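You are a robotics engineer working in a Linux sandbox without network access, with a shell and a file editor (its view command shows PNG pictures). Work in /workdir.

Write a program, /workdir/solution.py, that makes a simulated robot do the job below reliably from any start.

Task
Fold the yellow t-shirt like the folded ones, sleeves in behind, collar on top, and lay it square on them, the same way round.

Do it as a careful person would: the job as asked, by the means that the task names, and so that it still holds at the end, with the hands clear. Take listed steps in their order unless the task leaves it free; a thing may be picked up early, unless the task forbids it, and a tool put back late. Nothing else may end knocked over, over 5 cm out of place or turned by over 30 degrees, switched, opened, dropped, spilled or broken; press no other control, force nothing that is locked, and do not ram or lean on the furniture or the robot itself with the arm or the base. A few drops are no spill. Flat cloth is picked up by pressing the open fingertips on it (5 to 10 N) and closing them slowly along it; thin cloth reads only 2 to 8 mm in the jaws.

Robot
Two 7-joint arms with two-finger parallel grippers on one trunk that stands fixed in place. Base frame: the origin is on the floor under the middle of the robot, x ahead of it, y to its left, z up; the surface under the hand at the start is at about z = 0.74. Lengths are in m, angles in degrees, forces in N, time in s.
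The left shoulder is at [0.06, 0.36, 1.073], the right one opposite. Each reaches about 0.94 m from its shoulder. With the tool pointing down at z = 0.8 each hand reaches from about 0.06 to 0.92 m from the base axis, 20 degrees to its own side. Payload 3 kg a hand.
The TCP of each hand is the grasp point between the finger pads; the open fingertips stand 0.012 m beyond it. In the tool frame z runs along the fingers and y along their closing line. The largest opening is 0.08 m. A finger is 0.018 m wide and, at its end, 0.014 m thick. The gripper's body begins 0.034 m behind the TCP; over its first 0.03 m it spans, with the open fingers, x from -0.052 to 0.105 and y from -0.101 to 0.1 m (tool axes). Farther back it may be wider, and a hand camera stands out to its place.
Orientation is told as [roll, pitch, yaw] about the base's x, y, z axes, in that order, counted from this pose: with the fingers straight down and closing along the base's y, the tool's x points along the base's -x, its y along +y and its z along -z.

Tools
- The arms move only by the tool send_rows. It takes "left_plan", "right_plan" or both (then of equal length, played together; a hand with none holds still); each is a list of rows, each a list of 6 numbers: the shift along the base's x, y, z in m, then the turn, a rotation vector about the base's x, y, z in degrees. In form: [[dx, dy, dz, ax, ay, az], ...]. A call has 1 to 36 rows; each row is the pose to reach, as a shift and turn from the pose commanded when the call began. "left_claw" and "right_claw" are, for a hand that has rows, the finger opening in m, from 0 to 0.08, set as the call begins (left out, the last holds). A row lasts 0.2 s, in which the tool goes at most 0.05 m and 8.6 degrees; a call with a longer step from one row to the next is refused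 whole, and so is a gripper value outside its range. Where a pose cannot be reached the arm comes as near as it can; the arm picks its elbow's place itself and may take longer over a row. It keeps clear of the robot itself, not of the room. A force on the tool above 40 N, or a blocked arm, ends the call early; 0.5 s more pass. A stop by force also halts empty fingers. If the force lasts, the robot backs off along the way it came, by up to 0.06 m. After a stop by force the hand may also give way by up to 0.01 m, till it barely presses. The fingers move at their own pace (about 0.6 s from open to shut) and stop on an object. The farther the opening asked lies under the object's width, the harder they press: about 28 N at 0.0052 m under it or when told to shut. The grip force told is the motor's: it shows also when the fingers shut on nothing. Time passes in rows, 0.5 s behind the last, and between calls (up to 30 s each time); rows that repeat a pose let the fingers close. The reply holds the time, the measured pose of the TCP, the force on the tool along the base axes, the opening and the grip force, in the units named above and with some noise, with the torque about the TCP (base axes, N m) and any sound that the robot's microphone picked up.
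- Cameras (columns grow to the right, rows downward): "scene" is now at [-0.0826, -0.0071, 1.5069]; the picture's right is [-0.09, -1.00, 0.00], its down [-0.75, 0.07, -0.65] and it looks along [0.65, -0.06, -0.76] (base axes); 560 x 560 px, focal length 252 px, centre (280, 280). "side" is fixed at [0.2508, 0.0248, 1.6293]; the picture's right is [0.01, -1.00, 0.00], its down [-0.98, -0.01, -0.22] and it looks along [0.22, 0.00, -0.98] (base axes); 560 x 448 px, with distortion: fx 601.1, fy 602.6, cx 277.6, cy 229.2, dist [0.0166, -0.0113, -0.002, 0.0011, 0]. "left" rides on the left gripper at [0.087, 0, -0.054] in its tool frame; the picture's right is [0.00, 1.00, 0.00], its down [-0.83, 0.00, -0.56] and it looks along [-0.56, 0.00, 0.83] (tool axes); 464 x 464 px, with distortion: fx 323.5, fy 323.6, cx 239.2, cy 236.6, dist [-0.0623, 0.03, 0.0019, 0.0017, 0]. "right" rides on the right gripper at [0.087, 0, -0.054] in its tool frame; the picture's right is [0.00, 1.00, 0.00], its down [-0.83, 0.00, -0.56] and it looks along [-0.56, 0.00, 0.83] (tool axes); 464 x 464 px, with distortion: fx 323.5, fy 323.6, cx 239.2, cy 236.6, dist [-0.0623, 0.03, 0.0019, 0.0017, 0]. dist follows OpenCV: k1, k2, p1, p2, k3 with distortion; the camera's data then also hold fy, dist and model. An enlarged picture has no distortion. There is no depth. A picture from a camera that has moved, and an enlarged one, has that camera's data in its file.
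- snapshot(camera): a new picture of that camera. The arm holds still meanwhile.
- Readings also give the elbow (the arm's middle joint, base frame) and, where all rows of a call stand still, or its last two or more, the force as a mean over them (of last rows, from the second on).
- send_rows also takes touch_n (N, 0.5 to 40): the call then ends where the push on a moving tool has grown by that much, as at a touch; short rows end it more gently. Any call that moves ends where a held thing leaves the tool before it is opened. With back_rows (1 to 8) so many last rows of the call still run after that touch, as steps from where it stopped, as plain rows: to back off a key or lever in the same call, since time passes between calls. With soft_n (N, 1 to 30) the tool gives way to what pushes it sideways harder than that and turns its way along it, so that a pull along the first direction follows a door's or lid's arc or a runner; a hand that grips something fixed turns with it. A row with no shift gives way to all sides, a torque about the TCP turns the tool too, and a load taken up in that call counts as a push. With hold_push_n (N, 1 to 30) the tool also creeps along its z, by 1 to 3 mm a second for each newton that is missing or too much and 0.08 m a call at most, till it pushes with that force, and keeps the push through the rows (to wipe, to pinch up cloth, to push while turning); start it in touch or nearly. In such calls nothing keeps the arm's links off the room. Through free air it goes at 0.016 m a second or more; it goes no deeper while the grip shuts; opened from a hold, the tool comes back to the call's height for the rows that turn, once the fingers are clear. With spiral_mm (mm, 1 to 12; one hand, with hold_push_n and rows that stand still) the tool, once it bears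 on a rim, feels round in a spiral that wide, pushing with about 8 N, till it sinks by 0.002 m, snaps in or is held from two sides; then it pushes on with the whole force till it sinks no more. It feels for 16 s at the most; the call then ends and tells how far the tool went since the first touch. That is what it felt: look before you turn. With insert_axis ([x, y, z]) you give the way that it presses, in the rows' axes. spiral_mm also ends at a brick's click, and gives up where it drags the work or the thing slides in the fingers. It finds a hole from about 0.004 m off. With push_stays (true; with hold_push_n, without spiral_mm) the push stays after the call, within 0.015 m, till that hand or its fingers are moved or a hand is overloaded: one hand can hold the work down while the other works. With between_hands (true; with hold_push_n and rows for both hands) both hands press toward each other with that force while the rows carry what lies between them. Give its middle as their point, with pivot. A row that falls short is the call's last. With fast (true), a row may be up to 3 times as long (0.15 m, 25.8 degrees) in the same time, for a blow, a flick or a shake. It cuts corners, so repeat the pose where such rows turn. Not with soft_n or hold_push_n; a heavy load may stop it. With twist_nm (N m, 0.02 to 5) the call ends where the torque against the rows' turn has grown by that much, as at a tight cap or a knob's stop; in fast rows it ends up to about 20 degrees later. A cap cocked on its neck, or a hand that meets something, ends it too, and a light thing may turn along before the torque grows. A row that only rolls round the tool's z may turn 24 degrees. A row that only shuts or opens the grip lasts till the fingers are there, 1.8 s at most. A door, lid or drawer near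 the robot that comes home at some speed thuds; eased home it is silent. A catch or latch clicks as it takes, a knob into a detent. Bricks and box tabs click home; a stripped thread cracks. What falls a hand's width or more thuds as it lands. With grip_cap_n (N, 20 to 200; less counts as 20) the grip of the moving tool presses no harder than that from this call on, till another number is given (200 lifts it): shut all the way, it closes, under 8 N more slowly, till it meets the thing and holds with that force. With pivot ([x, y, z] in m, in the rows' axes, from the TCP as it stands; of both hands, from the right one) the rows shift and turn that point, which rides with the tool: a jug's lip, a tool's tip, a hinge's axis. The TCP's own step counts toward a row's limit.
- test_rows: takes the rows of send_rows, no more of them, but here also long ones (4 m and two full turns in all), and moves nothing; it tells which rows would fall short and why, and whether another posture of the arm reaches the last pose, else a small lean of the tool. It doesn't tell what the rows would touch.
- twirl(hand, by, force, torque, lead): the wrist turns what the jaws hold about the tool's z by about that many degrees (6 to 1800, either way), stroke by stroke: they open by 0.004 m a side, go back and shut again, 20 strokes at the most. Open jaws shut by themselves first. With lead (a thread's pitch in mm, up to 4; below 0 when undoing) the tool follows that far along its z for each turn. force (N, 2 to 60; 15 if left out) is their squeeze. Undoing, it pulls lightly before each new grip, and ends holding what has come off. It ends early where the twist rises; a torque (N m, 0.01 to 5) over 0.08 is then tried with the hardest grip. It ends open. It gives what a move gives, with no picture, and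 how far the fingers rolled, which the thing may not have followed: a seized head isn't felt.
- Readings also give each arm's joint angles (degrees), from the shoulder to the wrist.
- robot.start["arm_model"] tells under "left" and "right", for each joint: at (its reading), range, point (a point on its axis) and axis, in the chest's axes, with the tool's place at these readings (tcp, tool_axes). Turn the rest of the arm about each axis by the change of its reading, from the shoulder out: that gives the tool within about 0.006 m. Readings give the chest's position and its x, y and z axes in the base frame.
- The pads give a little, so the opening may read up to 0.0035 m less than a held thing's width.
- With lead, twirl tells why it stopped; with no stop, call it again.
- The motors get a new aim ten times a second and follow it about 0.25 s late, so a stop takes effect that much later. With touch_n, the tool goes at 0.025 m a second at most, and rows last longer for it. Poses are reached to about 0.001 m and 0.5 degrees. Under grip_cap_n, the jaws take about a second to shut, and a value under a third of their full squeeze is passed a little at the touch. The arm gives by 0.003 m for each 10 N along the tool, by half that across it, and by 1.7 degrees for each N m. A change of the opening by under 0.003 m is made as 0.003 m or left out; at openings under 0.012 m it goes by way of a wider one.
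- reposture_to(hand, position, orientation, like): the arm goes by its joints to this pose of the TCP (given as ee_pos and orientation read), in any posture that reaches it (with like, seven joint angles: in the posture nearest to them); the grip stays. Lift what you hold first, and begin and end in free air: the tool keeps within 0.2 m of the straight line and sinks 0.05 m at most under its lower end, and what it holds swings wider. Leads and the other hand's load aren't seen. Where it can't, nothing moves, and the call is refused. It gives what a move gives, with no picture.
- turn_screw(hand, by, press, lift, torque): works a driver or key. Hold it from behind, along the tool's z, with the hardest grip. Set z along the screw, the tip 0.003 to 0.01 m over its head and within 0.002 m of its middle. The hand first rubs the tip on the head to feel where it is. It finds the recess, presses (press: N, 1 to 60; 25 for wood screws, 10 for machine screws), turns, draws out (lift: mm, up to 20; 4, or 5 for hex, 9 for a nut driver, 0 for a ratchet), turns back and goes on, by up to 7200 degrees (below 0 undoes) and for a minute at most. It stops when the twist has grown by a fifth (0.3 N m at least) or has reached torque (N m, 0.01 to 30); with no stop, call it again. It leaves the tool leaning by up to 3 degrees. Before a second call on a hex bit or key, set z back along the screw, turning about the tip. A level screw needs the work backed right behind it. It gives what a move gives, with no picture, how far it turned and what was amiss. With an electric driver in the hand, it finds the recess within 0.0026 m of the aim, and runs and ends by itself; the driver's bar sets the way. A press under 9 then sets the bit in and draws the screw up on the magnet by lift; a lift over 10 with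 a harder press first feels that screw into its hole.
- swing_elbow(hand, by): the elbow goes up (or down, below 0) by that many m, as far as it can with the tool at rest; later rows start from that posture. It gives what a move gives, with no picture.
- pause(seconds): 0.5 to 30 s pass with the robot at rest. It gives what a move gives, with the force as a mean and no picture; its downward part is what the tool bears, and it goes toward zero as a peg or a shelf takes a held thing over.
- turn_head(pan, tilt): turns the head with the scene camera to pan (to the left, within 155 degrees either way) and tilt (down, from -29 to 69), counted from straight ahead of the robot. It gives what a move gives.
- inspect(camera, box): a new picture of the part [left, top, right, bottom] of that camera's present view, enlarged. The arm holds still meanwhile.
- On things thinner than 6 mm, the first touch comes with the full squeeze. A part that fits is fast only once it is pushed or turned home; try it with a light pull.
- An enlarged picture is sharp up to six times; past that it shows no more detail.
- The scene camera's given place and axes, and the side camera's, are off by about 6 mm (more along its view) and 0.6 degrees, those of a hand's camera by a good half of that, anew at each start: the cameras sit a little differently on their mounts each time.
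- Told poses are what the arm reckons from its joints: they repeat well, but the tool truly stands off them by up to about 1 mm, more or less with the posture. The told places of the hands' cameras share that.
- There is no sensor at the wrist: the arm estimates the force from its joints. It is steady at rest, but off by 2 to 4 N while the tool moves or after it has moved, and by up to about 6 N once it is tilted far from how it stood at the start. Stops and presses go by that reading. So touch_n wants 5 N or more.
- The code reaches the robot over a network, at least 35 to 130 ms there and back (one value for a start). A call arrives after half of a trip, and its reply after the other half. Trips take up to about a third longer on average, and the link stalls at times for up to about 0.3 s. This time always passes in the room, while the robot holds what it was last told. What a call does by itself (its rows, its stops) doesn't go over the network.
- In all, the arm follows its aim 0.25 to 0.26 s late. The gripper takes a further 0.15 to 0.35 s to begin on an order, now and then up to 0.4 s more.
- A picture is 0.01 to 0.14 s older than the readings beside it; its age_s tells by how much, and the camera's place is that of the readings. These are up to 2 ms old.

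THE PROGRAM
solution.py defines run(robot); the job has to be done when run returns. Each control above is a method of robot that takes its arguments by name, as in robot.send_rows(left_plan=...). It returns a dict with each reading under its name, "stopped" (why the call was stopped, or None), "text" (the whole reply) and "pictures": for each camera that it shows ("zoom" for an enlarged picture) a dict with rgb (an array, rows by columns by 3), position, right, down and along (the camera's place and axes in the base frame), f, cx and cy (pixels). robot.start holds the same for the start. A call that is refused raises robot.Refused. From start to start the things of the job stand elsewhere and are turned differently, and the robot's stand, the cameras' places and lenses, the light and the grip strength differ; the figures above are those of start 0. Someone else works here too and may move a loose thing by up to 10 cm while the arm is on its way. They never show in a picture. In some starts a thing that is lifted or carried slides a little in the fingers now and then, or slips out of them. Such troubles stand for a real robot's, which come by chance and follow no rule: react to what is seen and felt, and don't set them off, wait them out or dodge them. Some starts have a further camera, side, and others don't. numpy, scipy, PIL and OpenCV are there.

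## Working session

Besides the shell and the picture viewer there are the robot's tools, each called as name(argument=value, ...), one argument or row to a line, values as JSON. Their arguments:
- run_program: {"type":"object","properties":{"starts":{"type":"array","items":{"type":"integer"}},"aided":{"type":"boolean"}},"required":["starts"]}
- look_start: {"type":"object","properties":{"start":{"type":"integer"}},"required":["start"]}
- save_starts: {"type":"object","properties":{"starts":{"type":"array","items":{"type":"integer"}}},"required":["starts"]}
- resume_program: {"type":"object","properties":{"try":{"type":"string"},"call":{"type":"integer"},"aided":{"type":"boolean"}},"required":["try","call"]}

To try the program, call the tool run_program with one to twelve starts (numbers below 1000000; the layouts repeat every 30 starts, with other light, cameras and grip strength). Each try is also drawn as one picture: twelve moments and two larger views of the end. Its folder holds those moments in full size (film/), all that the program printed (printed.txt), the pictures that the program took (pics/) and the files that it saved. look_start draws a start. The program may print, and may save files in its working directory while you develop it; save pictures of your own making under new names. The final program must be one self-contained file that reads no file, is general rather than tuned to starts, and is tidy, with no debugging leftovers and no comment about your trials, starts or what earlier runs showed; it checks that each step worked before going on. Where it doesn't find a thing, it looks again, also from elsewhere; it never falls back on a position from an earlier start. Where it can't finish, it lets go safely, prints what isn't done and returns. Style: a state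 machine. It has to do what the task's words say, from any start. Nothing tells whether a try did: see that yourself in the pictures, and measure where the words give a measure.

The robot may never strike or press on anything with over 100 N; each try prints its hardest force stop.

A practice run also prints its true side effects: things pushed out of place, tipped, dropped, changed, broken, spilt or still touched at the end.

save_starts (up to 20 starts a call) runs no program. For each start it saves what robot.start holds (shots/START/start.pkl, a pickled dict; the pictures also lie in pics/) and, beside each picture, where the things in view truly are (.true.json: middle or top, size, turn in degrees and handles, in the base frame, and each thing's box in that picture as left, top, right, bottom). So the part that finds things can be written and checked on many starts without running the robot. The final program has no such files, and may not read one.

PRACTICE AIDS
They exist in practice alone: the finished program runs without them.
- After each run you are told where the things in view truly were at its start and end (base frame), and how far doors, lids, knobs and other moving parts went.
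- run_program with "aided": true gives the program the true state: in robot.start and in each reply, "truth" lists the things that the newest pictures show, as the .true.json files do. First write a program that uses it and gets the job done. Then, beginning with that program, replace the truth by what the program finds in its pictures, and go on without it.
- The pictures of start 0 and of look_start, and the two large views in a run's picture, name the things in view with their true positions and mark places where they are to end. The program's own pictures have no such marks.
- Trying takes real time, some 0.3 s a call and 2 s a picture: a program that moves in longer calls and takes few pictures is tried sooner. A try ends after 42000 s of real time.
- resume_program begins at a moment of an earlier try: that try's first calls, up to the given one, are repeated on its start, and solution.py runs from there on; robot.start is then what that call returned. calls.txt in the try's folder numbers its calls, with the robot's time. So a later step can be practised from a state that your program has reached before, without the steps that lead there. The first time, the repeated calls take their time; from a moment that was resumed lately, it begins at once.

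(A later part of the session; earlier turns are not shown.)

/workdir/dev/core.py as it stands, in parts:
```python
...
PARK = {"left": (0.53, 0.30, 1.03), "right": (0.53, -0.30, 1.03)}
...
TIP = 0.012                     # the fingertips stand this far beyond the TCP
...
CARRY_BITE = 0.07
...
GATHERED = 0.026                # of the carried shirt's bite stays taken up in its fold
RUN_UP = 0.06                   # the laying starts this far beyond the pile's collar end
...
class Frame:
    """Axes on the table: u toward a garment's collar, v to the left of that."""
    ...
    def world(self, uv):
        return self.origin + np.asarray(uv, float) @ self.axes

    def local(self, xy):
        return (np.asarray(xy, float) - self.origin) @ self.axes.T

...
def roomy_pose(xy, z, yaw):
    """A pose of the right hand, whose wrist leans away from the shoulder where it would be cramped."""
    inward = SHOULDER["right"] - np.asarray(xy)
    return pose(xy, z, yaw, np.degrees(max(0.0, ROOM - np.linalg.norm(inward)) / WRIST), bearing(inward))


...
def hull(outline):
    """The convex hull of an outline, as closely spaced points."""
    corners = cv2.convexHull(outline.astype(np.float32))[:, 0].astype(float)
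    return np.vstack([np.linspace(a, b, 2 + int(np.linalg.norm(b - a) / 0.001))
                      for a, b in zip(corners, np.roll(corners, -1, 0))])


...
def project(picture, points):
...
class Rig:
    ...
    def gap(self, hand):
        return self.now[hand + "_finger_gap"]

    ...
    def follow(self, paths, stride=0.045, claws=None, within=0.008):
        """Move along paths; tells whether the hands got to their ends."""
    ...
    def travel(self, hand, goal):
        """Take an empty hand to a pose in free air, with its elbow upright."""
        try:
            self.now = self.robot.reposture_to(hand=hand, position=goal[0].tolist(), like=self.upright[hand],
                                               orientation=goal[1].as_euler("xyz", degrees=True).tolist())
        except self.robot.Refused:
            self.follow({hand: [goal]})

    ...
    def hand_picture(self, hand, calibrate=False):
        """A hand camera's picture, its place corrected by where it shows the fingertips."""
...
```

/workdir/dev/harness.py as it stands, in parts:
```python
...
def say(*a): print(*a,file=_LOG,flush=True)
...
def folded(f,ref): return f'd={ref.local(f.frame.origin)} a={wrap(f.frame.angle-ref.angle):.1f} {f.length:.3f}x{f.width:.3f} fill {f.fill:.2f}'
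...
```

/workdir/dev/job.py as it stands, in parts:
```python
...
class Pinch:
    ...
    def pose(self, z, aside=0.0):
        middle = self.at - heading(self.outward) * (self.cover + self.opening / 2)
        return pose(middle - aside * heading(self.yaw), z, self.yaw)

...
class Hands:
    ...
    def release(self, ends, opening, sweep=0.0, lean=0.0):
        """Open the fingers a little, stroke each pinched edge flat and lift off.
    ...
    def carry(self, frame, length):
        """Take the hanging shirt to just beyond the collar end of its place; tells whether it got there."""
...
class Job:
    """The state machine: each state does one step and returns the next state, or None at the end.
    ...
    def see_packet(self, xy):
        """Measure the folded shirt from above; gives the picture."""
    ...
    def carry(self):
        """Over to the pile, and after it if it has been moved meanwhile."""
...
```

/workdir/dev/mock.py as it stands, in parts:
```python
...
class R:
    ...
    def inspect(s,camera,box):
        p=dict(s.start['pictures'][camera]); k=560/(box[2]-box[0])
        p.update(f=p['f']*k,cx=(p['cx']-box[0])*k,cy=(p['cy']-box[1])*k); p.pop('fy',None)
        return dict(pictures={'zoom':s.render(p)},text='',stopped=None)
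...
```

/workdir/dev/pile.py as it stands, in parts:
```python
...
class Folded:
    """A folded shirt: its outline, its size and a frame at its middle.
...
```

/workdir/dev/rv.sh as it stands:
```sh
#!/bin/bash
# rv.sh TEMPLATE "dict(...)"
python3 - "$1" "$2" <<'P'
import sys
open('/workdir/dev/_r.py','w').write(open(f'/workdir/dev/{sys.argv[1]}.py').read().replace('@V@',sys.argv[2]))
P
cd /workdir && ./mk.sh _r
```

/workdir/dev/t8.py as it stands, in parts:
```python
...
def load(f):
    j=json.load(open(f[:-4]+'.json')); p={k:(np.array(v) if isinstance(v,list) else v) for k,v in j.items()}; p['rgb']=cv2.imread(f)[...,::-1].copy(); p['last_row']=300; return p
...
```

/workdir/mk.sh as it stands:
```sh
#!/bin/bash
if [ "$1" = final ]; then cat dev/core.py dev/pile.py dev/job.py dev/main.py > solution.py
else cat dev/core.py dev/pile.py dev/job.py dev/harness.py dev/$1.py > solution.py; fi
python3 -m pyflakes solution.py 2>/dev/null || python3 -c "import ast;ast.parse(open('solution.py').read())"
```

```bash
cd /workdir; sed -n '/STATE smooth/,/STATE find_packet/p' runs/031_start170/log.txt | grep -v snapshot | cut -c1-170 | tail -32; for f in runs/02[237]*/log.txt runs/031*/log.txt; do echo -n "$(echo $f | sed 's/.*start//;s/.log.txt//'):$(sed -n '/STATE pick_up/,/STATE lay_down/p' $f | grep -E '^#.*send' | grep -o 'gap=[0-9.]* g=[0-9]*' | sed -n '4,6p' | sed 's/gap=//;s/ g=/\//' | tr '\n' ' ') "; done; python3 - <<'E'
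import cv2,numpy as np
d='/workdir/runs/031_start170/pics/'
ims=[cv2.resize(cv2.imread(d+n+'.png'),(400,400)) for n in ('120_right','128_zoom','135_right','158_right','165_zoom','172_right','177_zoom','179_right')]
cv2.imwrite('/workdir/pics/m.png',np.vstack([np.hstack(ims[:4]),np.hstack(ims[4:])]))
E
```

```text
#122 send t=207.2 w=2639 right_=0.035 | r [0.598,-0.59,0.865] [0,0,-19] Fz=-0.8 gap=35.5 g=0 E=[0.27,-0.38,1.32] 
#123 send t=208.2 w=2658 | r [0.598,-0.59,0.825] [0,0,-19] Fz=0.1 gap=35.5 g=0 E=[0.29,-0.38,1.3] 
#124 send t=210.1 w=2739 hold_p=7.0 | r [0.598,-0.59,0.812] [0,0,-19] Fz=3.7 gap=35.5 g=0 E=[0.3,-0.38,1.3] 
#125 send t=211.9 w=2810 right_=0.08 | r [0.598,-0.59,0.811] [0,0,-19] Fz=1.6 gap=79.5 g=0 E=[0.3,-0.38,1.3] 
#126 send t=212.9 w=2837 | r [0.598,-0.591,0.864] [0,0,-20] Fz=-0.2 gap=79.5 g=0 E=[0.27,-0.38,1.32] 
#127 repo t=215.5 w=2849 | r [0.53,-0.63,1.066] [0,23,-109] Fz=-0.1 gap=79.5 g=0 E=[0.15,-0.41,1.38] 
LAID d=[0.02  0.011] a=3.8 0.197x0.183 fill 0.92 out 0.008 off 0.039 bare 1 None
STATE pick_up
#129 repo t=217.9 w=2855 | r [0.53,-0.3,1.03] [0,0,0] Fz=0.4 gap=79.5 g=0 E=[0.09,-0.36,1.4] 
#130 send t=221.5 w=2862 right_=0.07 | r [0.494,-0.529,0.896] [0,0,-112] Fz=0.5 gap=69.5 g=0 E=[0.16,-0.39,1.38] 
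closeup [-0.001  0.   ] 0.991
#132 send t=222.7 w=2882 | r [0.486,-0.547,0.813] [0,0,-112] Fz=1.9 gap=69.5 g=0 E=[0.22,-0.41,1.35] 
#133 send t=224.7 w=2961 hold_p=7.0 | r [0.485,-0.547,0.806] [0,0,-112] Fz=3.2 gap=69.5 g=0 E=[0.23,-0.42,1.35] 
#134 send t=227.4 w=3087 hold_p=7.0 right_=0.0 | r [0.486,-0.547,0.801] [0,0,-112] Fz=8.4 gap=6.7 g=22 E=[0.23,-0.42,1.35] 
PINCH [6.7]
#135 send t=229.6 w=3157 | r [0.563,-0.578,1.003] [0,0,-112] Fz=-1.6 gap=6.5 g=22 E=[0.16,-0.4,1.38] 
STATE carry
#136 send t=232.0 w=3210 | r [0.668,-0.643,1.002] [0,0,-116] Fz=0.1 gap=6.5 g=21 E=[0.26,-0.43,1.32] 
#137 inspect {'camera': 'scene', 'box': [344, 177, 457, 290]}
HEAD (array([0., 0.]), 0.0)
STATE lay_down
#138 send t=236.3 w=3342 | r [0.478,-0.55,0.815] [0,0,-116] Fz=0.4 gap=6.5 g=21 E=[0.22,-0.41,1.35] 
#139 send t=237.5 w=3375 right_=0.024 | r [0.478,-0.55,0.815] [0,0,-116] Fz=0.2 gap=23.5 g=0 E=[0.22,-0.41,1.35] 
#140 send t=238.8 w=3410 | r [0.466,-0.545,0.839] [0,0,-116] Fz=-1.3 gap=23.5 g=0 E=[0.19,-0.4,1.37] 
#141 send t=239.8 w=3431 | r [0.466,-0.545,0.875] [0,0,-116] Fz=-1.1 gap=23.5 g=0 E=[0.16,-0.4,1.38] 
#142 repo t=241.5 w=3463 | r [0.5,-0.627,1.066] [0,23,-116] Fz=-0.8 gap=23.5 g=0 E=[0.11,-0.4,1.39] 
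TROUBLE lay_down the shirt does not lie where it was seen
STATE recover
#144 send t=242.8 w=3485 left_c=0.03 right_=0.03 | l [0.53,0.3,1.03] [0,0,0] Fz=0.8 gap=29.5 g=0 E=[0.09,0.37,1.4] | r [0.5,-0.627,1.066] [0,23,-116] Fz=0.6 gap=29.5 g=0 
#145 send t=243.6 w=3487 | l [0.53,0.3,1.03] [0,0,0] Fz=0.8 gap=29.5 g=0 E=[0.09,0.37,1.4] | r [0.5,-0.627,1.066] [0,23,-116] Fz=0.6 gap=29.5 g=0 E=[0.12,-0.4,1.39] 
#146 repo t=245.8 w=3491 | r [0.531,-0.299,1.03] [0,0,0] Fz=0.6 gap=29.5 g=0 E=[0.09,-0.35,1.4] 
STATE find_packet
63:6.6/14 6.6/14 4.9/37  65:6.7/29 6.5/29 5.1/42  68:7.9/38 7.7/37 7.2/35  73:9.0/22 8.6/21 6.4/16  74:6.5/10 6.5/11 6.5/10  76:9.3/23 9.1/22 8.7/22  77:7.4/14 7.4/14 7.4/14  81:8.3/18 8.3/18 7.9/18  84:5.6/40 5.6/39 5.2/39  86:9.0/35 9.0/35 7.9/31  87:8.6/27 8.2/27 7.6/25  89:7.7/24 7.4/22 7.0/20  120:8.1/10 8.1/10 7.8/9  121:7.5/16 7.5/16 7.3/15  122:8.3/20 8.3/20 8.0/19  124:8.1/9 8.1/9 8.1/8  126:6.6/18 6.6/18 6.6/18  127:8.1/22 7.7/20 7.4/19  129:7.8/18 7.8/17 7.8/17  130:8.7/14 8.7/14 8.5/14  131:7.9/14 7.9/15 7.7/14  132:8.0/12 8.0/12 7.6/11  135:8.0/16 8.0/16 8.0/16  138:7.3/13 7.3/14 6.7/12  123:7.6/19 7.6/18 6.9/16  125:6.5/11 6.5/10 4.7/31  128:7.3/11 6.6/9 6.2/9  134:7.4/14 7.0/14 7.0/13  137:8.5/23 8.3/23 6.3/14  140:6.6/21 6.6/20 5.9/19  141:8.0/17 8.0/17 7.3/14  142:7.7/26 7.4/25 6.7/23  143:5.3/25 5.3/23 4.9/23  144:6.3/11 6.0/10 4.8/26  146:8.1/22 7.8/21 7.5/19  149:9.6/32 9.2/31 6.8/24  150:7.5/25 7.0/24 6.6/22  153:6.4/20 6.4/18 4.4/32  155:8.4/34 8.4/33 6.2/26  156:7.8/18 7.8/17 7.6/16  161:7.2/22 7.0/21 6.2/18  162:8.7/8 8.3/8 7.5/6  164:7.3/13 7.0/12 6.6/11  170:7.7/12 7.3/10 3.7/40  171:7.2/13 7.0/12 6.5/11  174:7.0/19 6.8/19 6.5/17  175:6.3/15 6.2/14 4.7/44  179:7.8/11 6.9/9 6.2/6  
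```

View /workdir/pics/m.png

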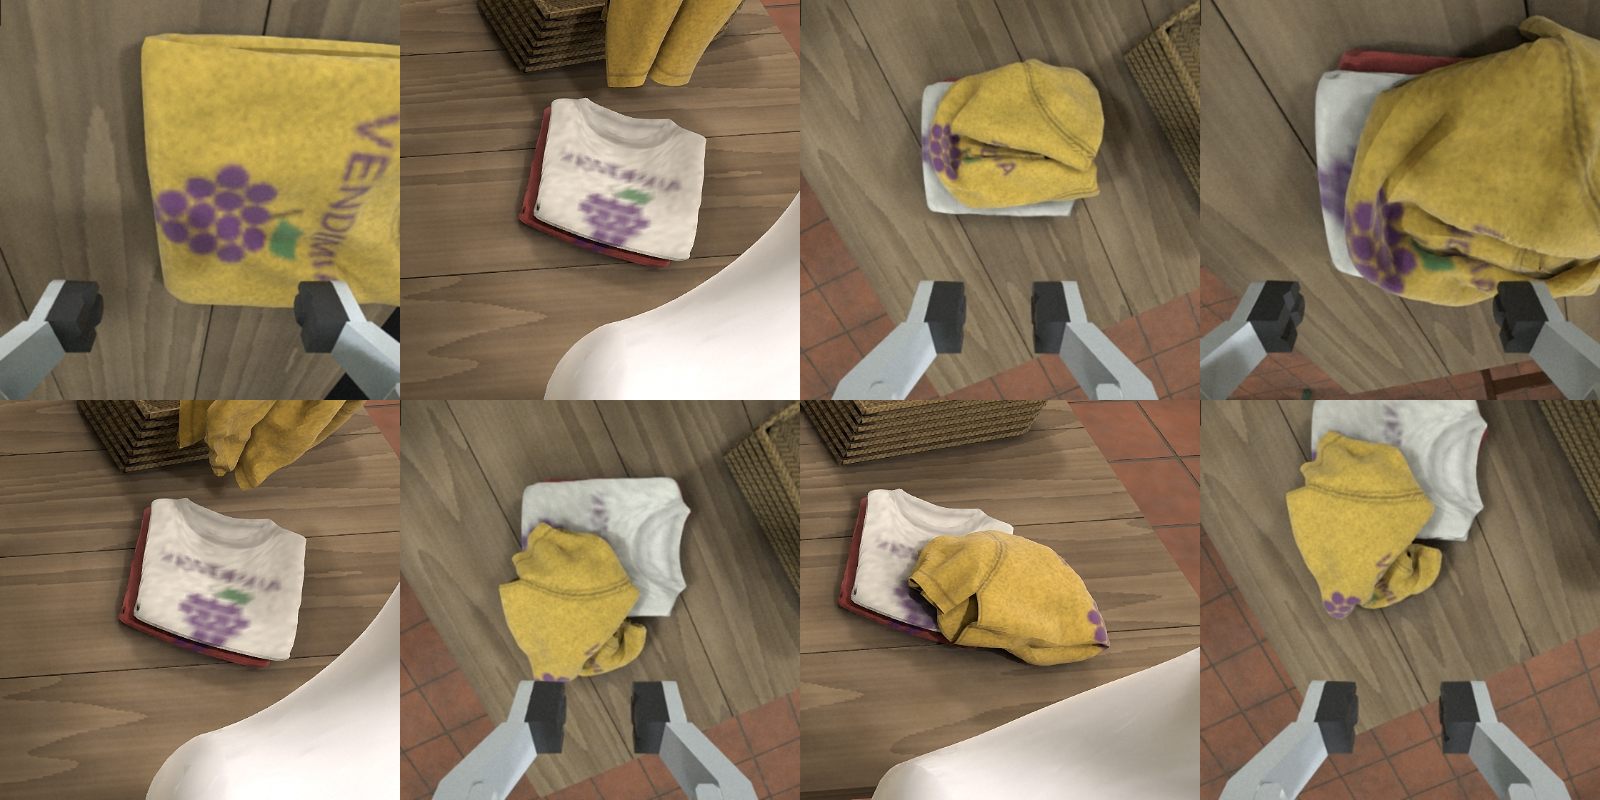

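```bash
cd /workdir; python3 - <<'E'
import json,glob,numpy as np,cv2,re
exec(open('dev/core.py').read())
f=sorted(glob.glob('shots/20/pics/*scene.true.json')+glob.glob('shots/20/*scene.true.json'))[0]; T=json.load(open(f)); print(T.keys() if isinstance(T,dict) else len(T))
things=lambda T:T if isinstance(T,list) else next(v for v in T.values() if isinstance(v,list))
print([t for t in things(T) if 'basket' in t['name']])
R={}
for f in glob.glob('runs/0[23][0-9]*/log.txt'):
    if f.split('/')[1][:3] in ('022','023','027','031'):
        s=int(f.split('/')[1].split('start')[1]); m=re.search(r'^LAID d=\[ *([-\d.]+) +([-\d.]+) *\] a=([-\d.]+) (\S+)',open(f).read(),re.M)
        if m: R.setdefault(s%30,[]).append(f"{s}:({1000*float(m[1]):.0f},{1000*float(m[2]):.0f},{float(m[3]):.0f}deg,{m[4][-3:]})")
out=[]
for s in range(30):
    th={}
    for f in glob.glob(f'shots/{s}/pics/*.true.json')+glob.glob(f'shots/{s}/*.true.json'):
        for t in things(json.load(open(f))): th[t['name']]=t
    w=next((t for n,t in th.items() if 'white' in n),None); b=next((t for n,t in th.items() if 'basket' in n),None)
    if not(w and b): print(s,'none',list(th)); continue
    P=Frame(w['centre'][:2],w['yaw']+90); B=Frame(b['centre'][:2],b['yaw']); h=np.array(b['size'][:2])/2
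    rim=P.local(hull(B.world(np.array([(1,1),(1,-1),(-1,-1),(-1,1)])*h))); near=rim[np.abs(rim[:,1])<0.1]
    out.append((near[:,0].min() if len(near) else 9,s,b['centre'],round(P.angle),near[np.argmin(near[:,0])].round(2) if len(near) else None))
for o in sorted(out): print(round(o[0],3),*o[1:],*R.get(o[1],[]))
E
```

```text
dict_keys(['time_s', 'things'])
[]
0 none ['yellow t-shirt', 'folded white t-shirt', 'folded red t-shirt']
1 none ['yellow t-shirt', 'folded white t-shirt', 'folded red t-shirt']
2 none ['yellow t-shirt', 'folded white t-shirt', 'folded red t-shirt']
3 none ['yellow t-shirt', 'folded white t-shirt', 'folded red t-shirt']
4 none ['yellow t-shirt', 'folded white t-shirt', 'folded red t-shirt']
5 none ['yellow t-shirt', 'folded white t-shirt', 'folded red t-shirt']
6 none ['yellow t-shirt', 'folded white t-shirt', 'folded red t-shirt']
7 none ['yellow t-shirt', 'folded white t-shirt', 'folded red t-shirt']
8 none ['yellow t-shirt', 'folded white t-shirt', 'folded red t-shirt']
9 none ['yellow t-shirt', 'folded white t-shirt', 'folded red t-shirt']
10 none ['yellow t-shirt', 'folded white t-shirt', 'folded red t-shirt']
11 none ['yellow t-shirt', 'folded white t-shirt', 'folded red t-shirt']
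12 none ['yellow t-shirt', 'folded white t-shirt', 'folded red t-shirt']
13 none ['yellow t-shirt', 'folded white t-shirt', 'folded red t-shirt']
14 none ['yellow t-shirt', 'folded white t-shirt', 'folded red t-shirt']
15 none ['yellow t-shirt', 'folded white t-shirt', 'folded red t-shirt']
16 none ['yellow t-shirt', 'folded white t-shirt']
17 none ['yellow t-shirt', 'folded white t-shirt', 'folded red t-shirt']
18 none ['yellow t-shirt', 'folded white t-shirt', 'folded red t-shirt']
19 none ['yellow t-shirt', 'folded white t-shirt', 'folded red t-shirt']
20 none ['yellow t-shirt', 'folded white t-shirt', 'folded red t-shirt']
21 none ['yellow t-shirt', 'folded white t-shirt', 'folded red t-shirt']
22 none ['yellow t-shirt', 'folded white t-shirt', 'folded red t-shirt']
23 none ['yellow t-shirt', 'folded white t-shirt', 'folded red t-shirt']
24 none ['yellow t-shirt', 'folded white t-shirt']
25 none ['yellow t-shirt', 'folded white t-shirt', 'folded red t-shirt']
27 none ['yellow t-shirt', 'folded white t-shirt', 'folded red t-shirt']
28 none ['yellow t-shirt', 'folded white t-shirt', 'folded red t-shirt']
29 none ['yellow t-shirt', 'folded white t-shirt', 'folded red t-shirt']
0.17 26 [0.835, -0.62, 0.785] -27 [0.17 0.07] 146:(4,0,-4deg,176) 86:(-1,7,3deg,176)
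```

```bash
cd /workdir; cat > dev/t11.py <<'E'
import json,glob,numpy as np,cv2,re
exec(open('dev/core.py').read())
def th(s):
    d={}
    for f in glob.glob(f'shots/{s}/pics/*.true.json')+glob.glob(f'shots/{s}/*.true.json'):
        for t in json.load(open(f))['things']: d[t['name']]=t
    return d
b=th(26)['linen basket']; print(b)
W=[.63,.585,.53,.53,.585,.64,.575,.585,.52,.6,.59,.535,.645,.535,.535,.59,.59,.59,.59,.53,.53,.63,.585,.585,.63,.59,.58,.64,.58,.535]
R={}
for f in sorted(glob.glob('runs/0[23][0-9]*/log.txt')):
    if f.split('/')[1][:3] in ('022','023','027','031'):
        s=int(f.split('/')[1].split('start')[1]); m=re.search(r'^LAID d=\[ *([-\d.]+) +([-\d.]+) *\] a=([-\d.]+) (\S+)',open(f).read(),re.M)
        if m: R.setdefault(s%30,[]).append(f"{s}:({1000*float(m[1]):.0f},{1000*float(m[2]):.0f},{float(m[3]):.0f}deg,{m[4][-3:]})")
out=[]
for s in range(30):
    w=th(s)['folded white t-shirt']; y=min((-0.67,-0.62,-0.57),key=lambda y:abs(y-(W[s]-1.205)))
    P=Frame(w['centre'][:2],w['yaw']+90); B=Frame((0.835,y),b['yaw']); h=np.array(b['size'][:2])/2
    rim=P.local(hull(B.world(np.array([(1,1),(1,-1),(-1,-1),(-1,1)])*h))); near=rim[np.abs(rim[:,1])<0.1]
    out.append((near[:,0].min() if len(near) else 9,s,w['centre'][:2],round(P.angle),near[np.argmin(near[:,0])].round(2) if len(near) else None))
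for o in sorted(out): print(round(o[0],3),*o[1:],*R.get(o[1],[]))
E
python3 dev/t11.py
```

```text
{'name': 'linen basket', 'centre': [0.835, -0.62, 0.785], 'size': [0.3, 0.17, 0.09], 'yaw': -82.0, 'tilt': 0, 'foot_top_z': [0.74, 0.83]}
0.153 27 [0.577, -0.48] 11 [ 0.15 -0.1 ] 87:(-17,7,0deg,173)
0.153 3 [0.558, -0.566] -18 [0.15 0.08] 63:(9,5,3deg,171) 123:(3,-2,1deg,174) 153:(3,-3,-5deg,167)
0.161 29 [0.553, -0.597] 26 [ 0.16 -0.1 ] 89:(-4,1,-1deg,177) 149:(-6,-7,-6deg,174) 179:(1,-4,-4deg,173)
0.17 26 [0.545, -0.472] -27 [0.17 0.07] 86:(-1,7,3deg,176) 146:(4,0,-4deg,176)
0.18 17 [0.554, -0.437] -7 [ 0.18 -0.02] 77:(13,5,13deg,160) 137:(5,9,1deg,172)
0.181 20 [0.529, -0.578] -26 [0.18 0.1 ] 140:(10,14,7deg,170) 170:(21,15,8deg,168)
0.188 22 [0.533, -0.457] 10 [ 0.19 -0.1 ] 142:(-3,3,1deg,173)
0.205 9 [0.528, -0.529] 5 [0.21 0.03] 129:(-1,-2,-1deg,178)
0.217 4 [0.496, -0.503] -27 [0.22 0.1 ] 124:(13,-4,-3deg,171)
0.224 25 [0.499, -0.508] 13 [ 0.22 -0.1 ] 175:(7,1,4deg,172)
0.225 24 [0.488, -0.419] -25 [0.23 0.09] 84:(4,9,3deg,168) 144:(-1,8,2deg,174) 174:(4,5,1deg,172)
0.233 11 [0.487, -0.548] -13 [0.23 0.07] 131:(8,2,2deg,170) 161:(2,2,0deg,173)
0.236 28 [0.493, -0.438] -23 [0.24 0.05]
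0.241 16 [0.495, -0.558] 9 [ 0.24 -0.1 ] 76:(-33,-1,-0deg,182)
0.248 19 [0.471, -0.521] 12 [ 0.25 -0.1 ]
0.251 18 [0.463, -0.47] 16 [ 0.25 -0.1 ] 138:(2,4,-1deg,188)
0.255 8 [0.462, -0.554] -14 [0.25 0.08] 68:(4,1,6deg,171) 128:(-1,-2,-1deg,168)
0.258 21 [0.485, -0.323] -2 [ 0.26 -0.1 ] 81:(7,4,1deg,173) 141:(1,-4,-0deg,174) 171:(1,11,5deg,179)
0.263 0 [0.462, -0.406] -18 [0.26 0.06] 120:(5,6,1deg,170) 150:(1,0,0deg,178)
0.267 13 [0.448, -0.564] 23 [ 0.27 -0.1 ] 73:(-22,-1,1deg,177)
0.269 5 [0.454, -0.436] 11 [ 0.27 -0.1 ] 65:(-14,5,3deg,165) 125:(4,-0,-2deg,172) 155:(3,1,0deg,183)
0.269 15 [0.451, -0.521] 17 [ 0.27 -0.1 ] 135:(-4,-3,-1deg,176)
0.275 14 [0.441, -0.578] -15 [0.28 0.1 ] 74:(-1,-4,-3deg,175) 134:(9,1,1deg,174) 164:(2,0,0deg,174)
0.307 7 [0.418, -0.55] 16 [ 0.31 -0.1 ] 127:(3,1,-0deg,185)
0.337 23 [0.401, -0.39] -6 [ 0.34 -0.06] 143:(6,1,3deg,173)
9 1 [0.465, -0.525] 33 None 121:(2,6,2deg,177)
9 2 [0.464, -0.439] 9 None 122:(-0,0,-3deg,171)
9 6 [0.462, -0.502] 28 None 126:(4,2,-2deg,180) 156:(-11,-2,-1deg,187)
9 10 [0.457, -0.482] 24 None 130:(5,-6,-3deg,172)
9 12 [0.543, -0.372] 29 None 162:(12,6,1deg,175)
```

```bash
cd /workdir; cat > dev/r5.py <<'E'
def experiment(spy):
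    V=dict(pile=((0.526,-0.574),-25.8),z=0.7727,length=0.228,over=0.06,path=((0.045,0.015),),eye=((0.74,-0.16),-100)); V.update(@V@); say(V)
    global RUN_UP; RUN_UP=V['over']
    j=Job(spy); rig=j.rig; rig.upright={'left':[11.8,-2.5,5.0,135.9,0.1,46.6,16.7],'right':[11.3,0.9,4.5,126.0,-0.1,53.1,15.8]}
    f=Frame(*V['pile']); j.pile=Folded(hull(f.world(np.array([(1,1),(1,-1),(-1,-1),(-1,1)])*[0.111,0.091])),f.angle); z=j.pile_z=V['z']; j.collar=f.angle; length=V['length']
    j.hands.carry(f,length); say('GAP',rig.gap('right'))
    rig.travel('left',pose(V['eye'][0],0.93,V['eye'][1],38,V['eye'][1])); n=[0]
    def shot():
        p=rig.hand_picture('left'); c,r=project(p,np.append(f.world((0.07,0)),0.87)); n[0]+=1
        cv2.imwrite(f'side{n[0]}.png',spy.inspect(camera='left',box=[int(max(0,c-115)),int(max(0,r-115)),int(c+115),int(r+115)])['pictures']['zoom']['rgb'][...,::-1])
    shot(); hang,low,yaw=length-CARRY_BITE,z+TIP+0.03,f.angle-90; grip=CARRY_BITE-GATHERED-length/2
    P=[(length/2+u,z+TIP+hang+h) for u,h in V['path']]; a,b=np.array(P[-1]),np.array((grip+0.024,low))
    P+=[a+(b-a)*q for q in (0.25,0.55)]+[b,(grip,low)]
    for i,(u,h) in enumerate(P):
        last=roomy_pose(f.world((u,0)),h,yaw); rig.follow({'right':[last]},stride=0.02)
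        if i!=len(P)-2: shot()
    j.hands.release({'right':(last,f.angle+180)},0.024); rig.travel('left',pose(PARK['left'][:2],1.03))
    try: j.see_packet(f.origin); print(folded(j.packet,f))
    except Trouble as e: print(e)
E
cat > dev/sv.py <<'E'
import sys,glob,cv2,numpy as np
rows=[]
for d in sys.argv[1:]:
    ims=[cv2.resize(cv2.imread(f),(280,280),interpolation=cv2.INTER_AREA) for f in sorted(glob.glob(f'runs/{d}/side*.png'))]
    ims.append(cv2.resize(cv2.imread(sorted(glob.glob(f'runs/{d}/pics/*right.png'))[-1])[10:310,90:390],(280,280))); rows.append(ims)
n=max(map(len,rows)); cv2.imwrite('pics/m.png',np.vstack([np.hstack(r+[r[0]*0]*(n-len(r))) for r in rows]))
E
dev/rv.sh r5 "dict()"
```

```text
(no output)
```

resume_program(
  try="031_start170",
  call=102,
)

```text
start 170: the program ran to its end; ended at 195 s after 23 calls; force stops 0; side effects: none; picture: runs/033_start170/film.png
truly, at the start (base frame, m): yellow t-shirt middle [0.492, -0.007, 0.742], its own corners (two of the hem, then the upper outer ends) [[0.269, -0.185, 0.742], [0.252, 0.148, 0.742], [0.594, 0.251, 0.743], [0.62, -0.253, 0.743]], the middle of its top edge [0.695, 0.004, 0.742], 100% lying open; folded white t-shirt middle [0.528, -0.578, 0.771], turned -116.0 degrees; folded red t-shirt middle [0.537, -0.574, 0.75], turned -119.0 degrees
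truly, at the end (base frame, m): yellow t-shirt middle [0.543, -0.583, 0.803], its own corners (two of the hem, then the upper outer ends) [[0.678, -0.576, 0.782], [0.614, -0.667, 0.793], [0.623, -0.589, 0.798], [0.619, -0.54, 0.797]], the middle of its top edge [0.605, -0.626, 0.824], 22% lying open; folded white t-shirt middle [0.528, -0.578, 0.771], turned -116.0 degrees; folded red t-shirt middle [0.537, -0.574, 0.75], turned -119.0 degrees; linen basket middle [0.835, -0.67, 0.785], turned -82.0 degrees
d=[0.021 0.004] a=2.5 0.220x0.156 fill 0.94
```

```bash
cd /workdir; python3 dev/sv.py 033_start170; grep -E 'GAP|LAID|SHORT|!!|Error' runs/033_start170/log.txt
```

```text
GAP 0.0037
LAID d=[0.021 0.004] a=2.5 0.220x0.156 fill 0.94 out 0.007 off 0.026 bare 0 None
```

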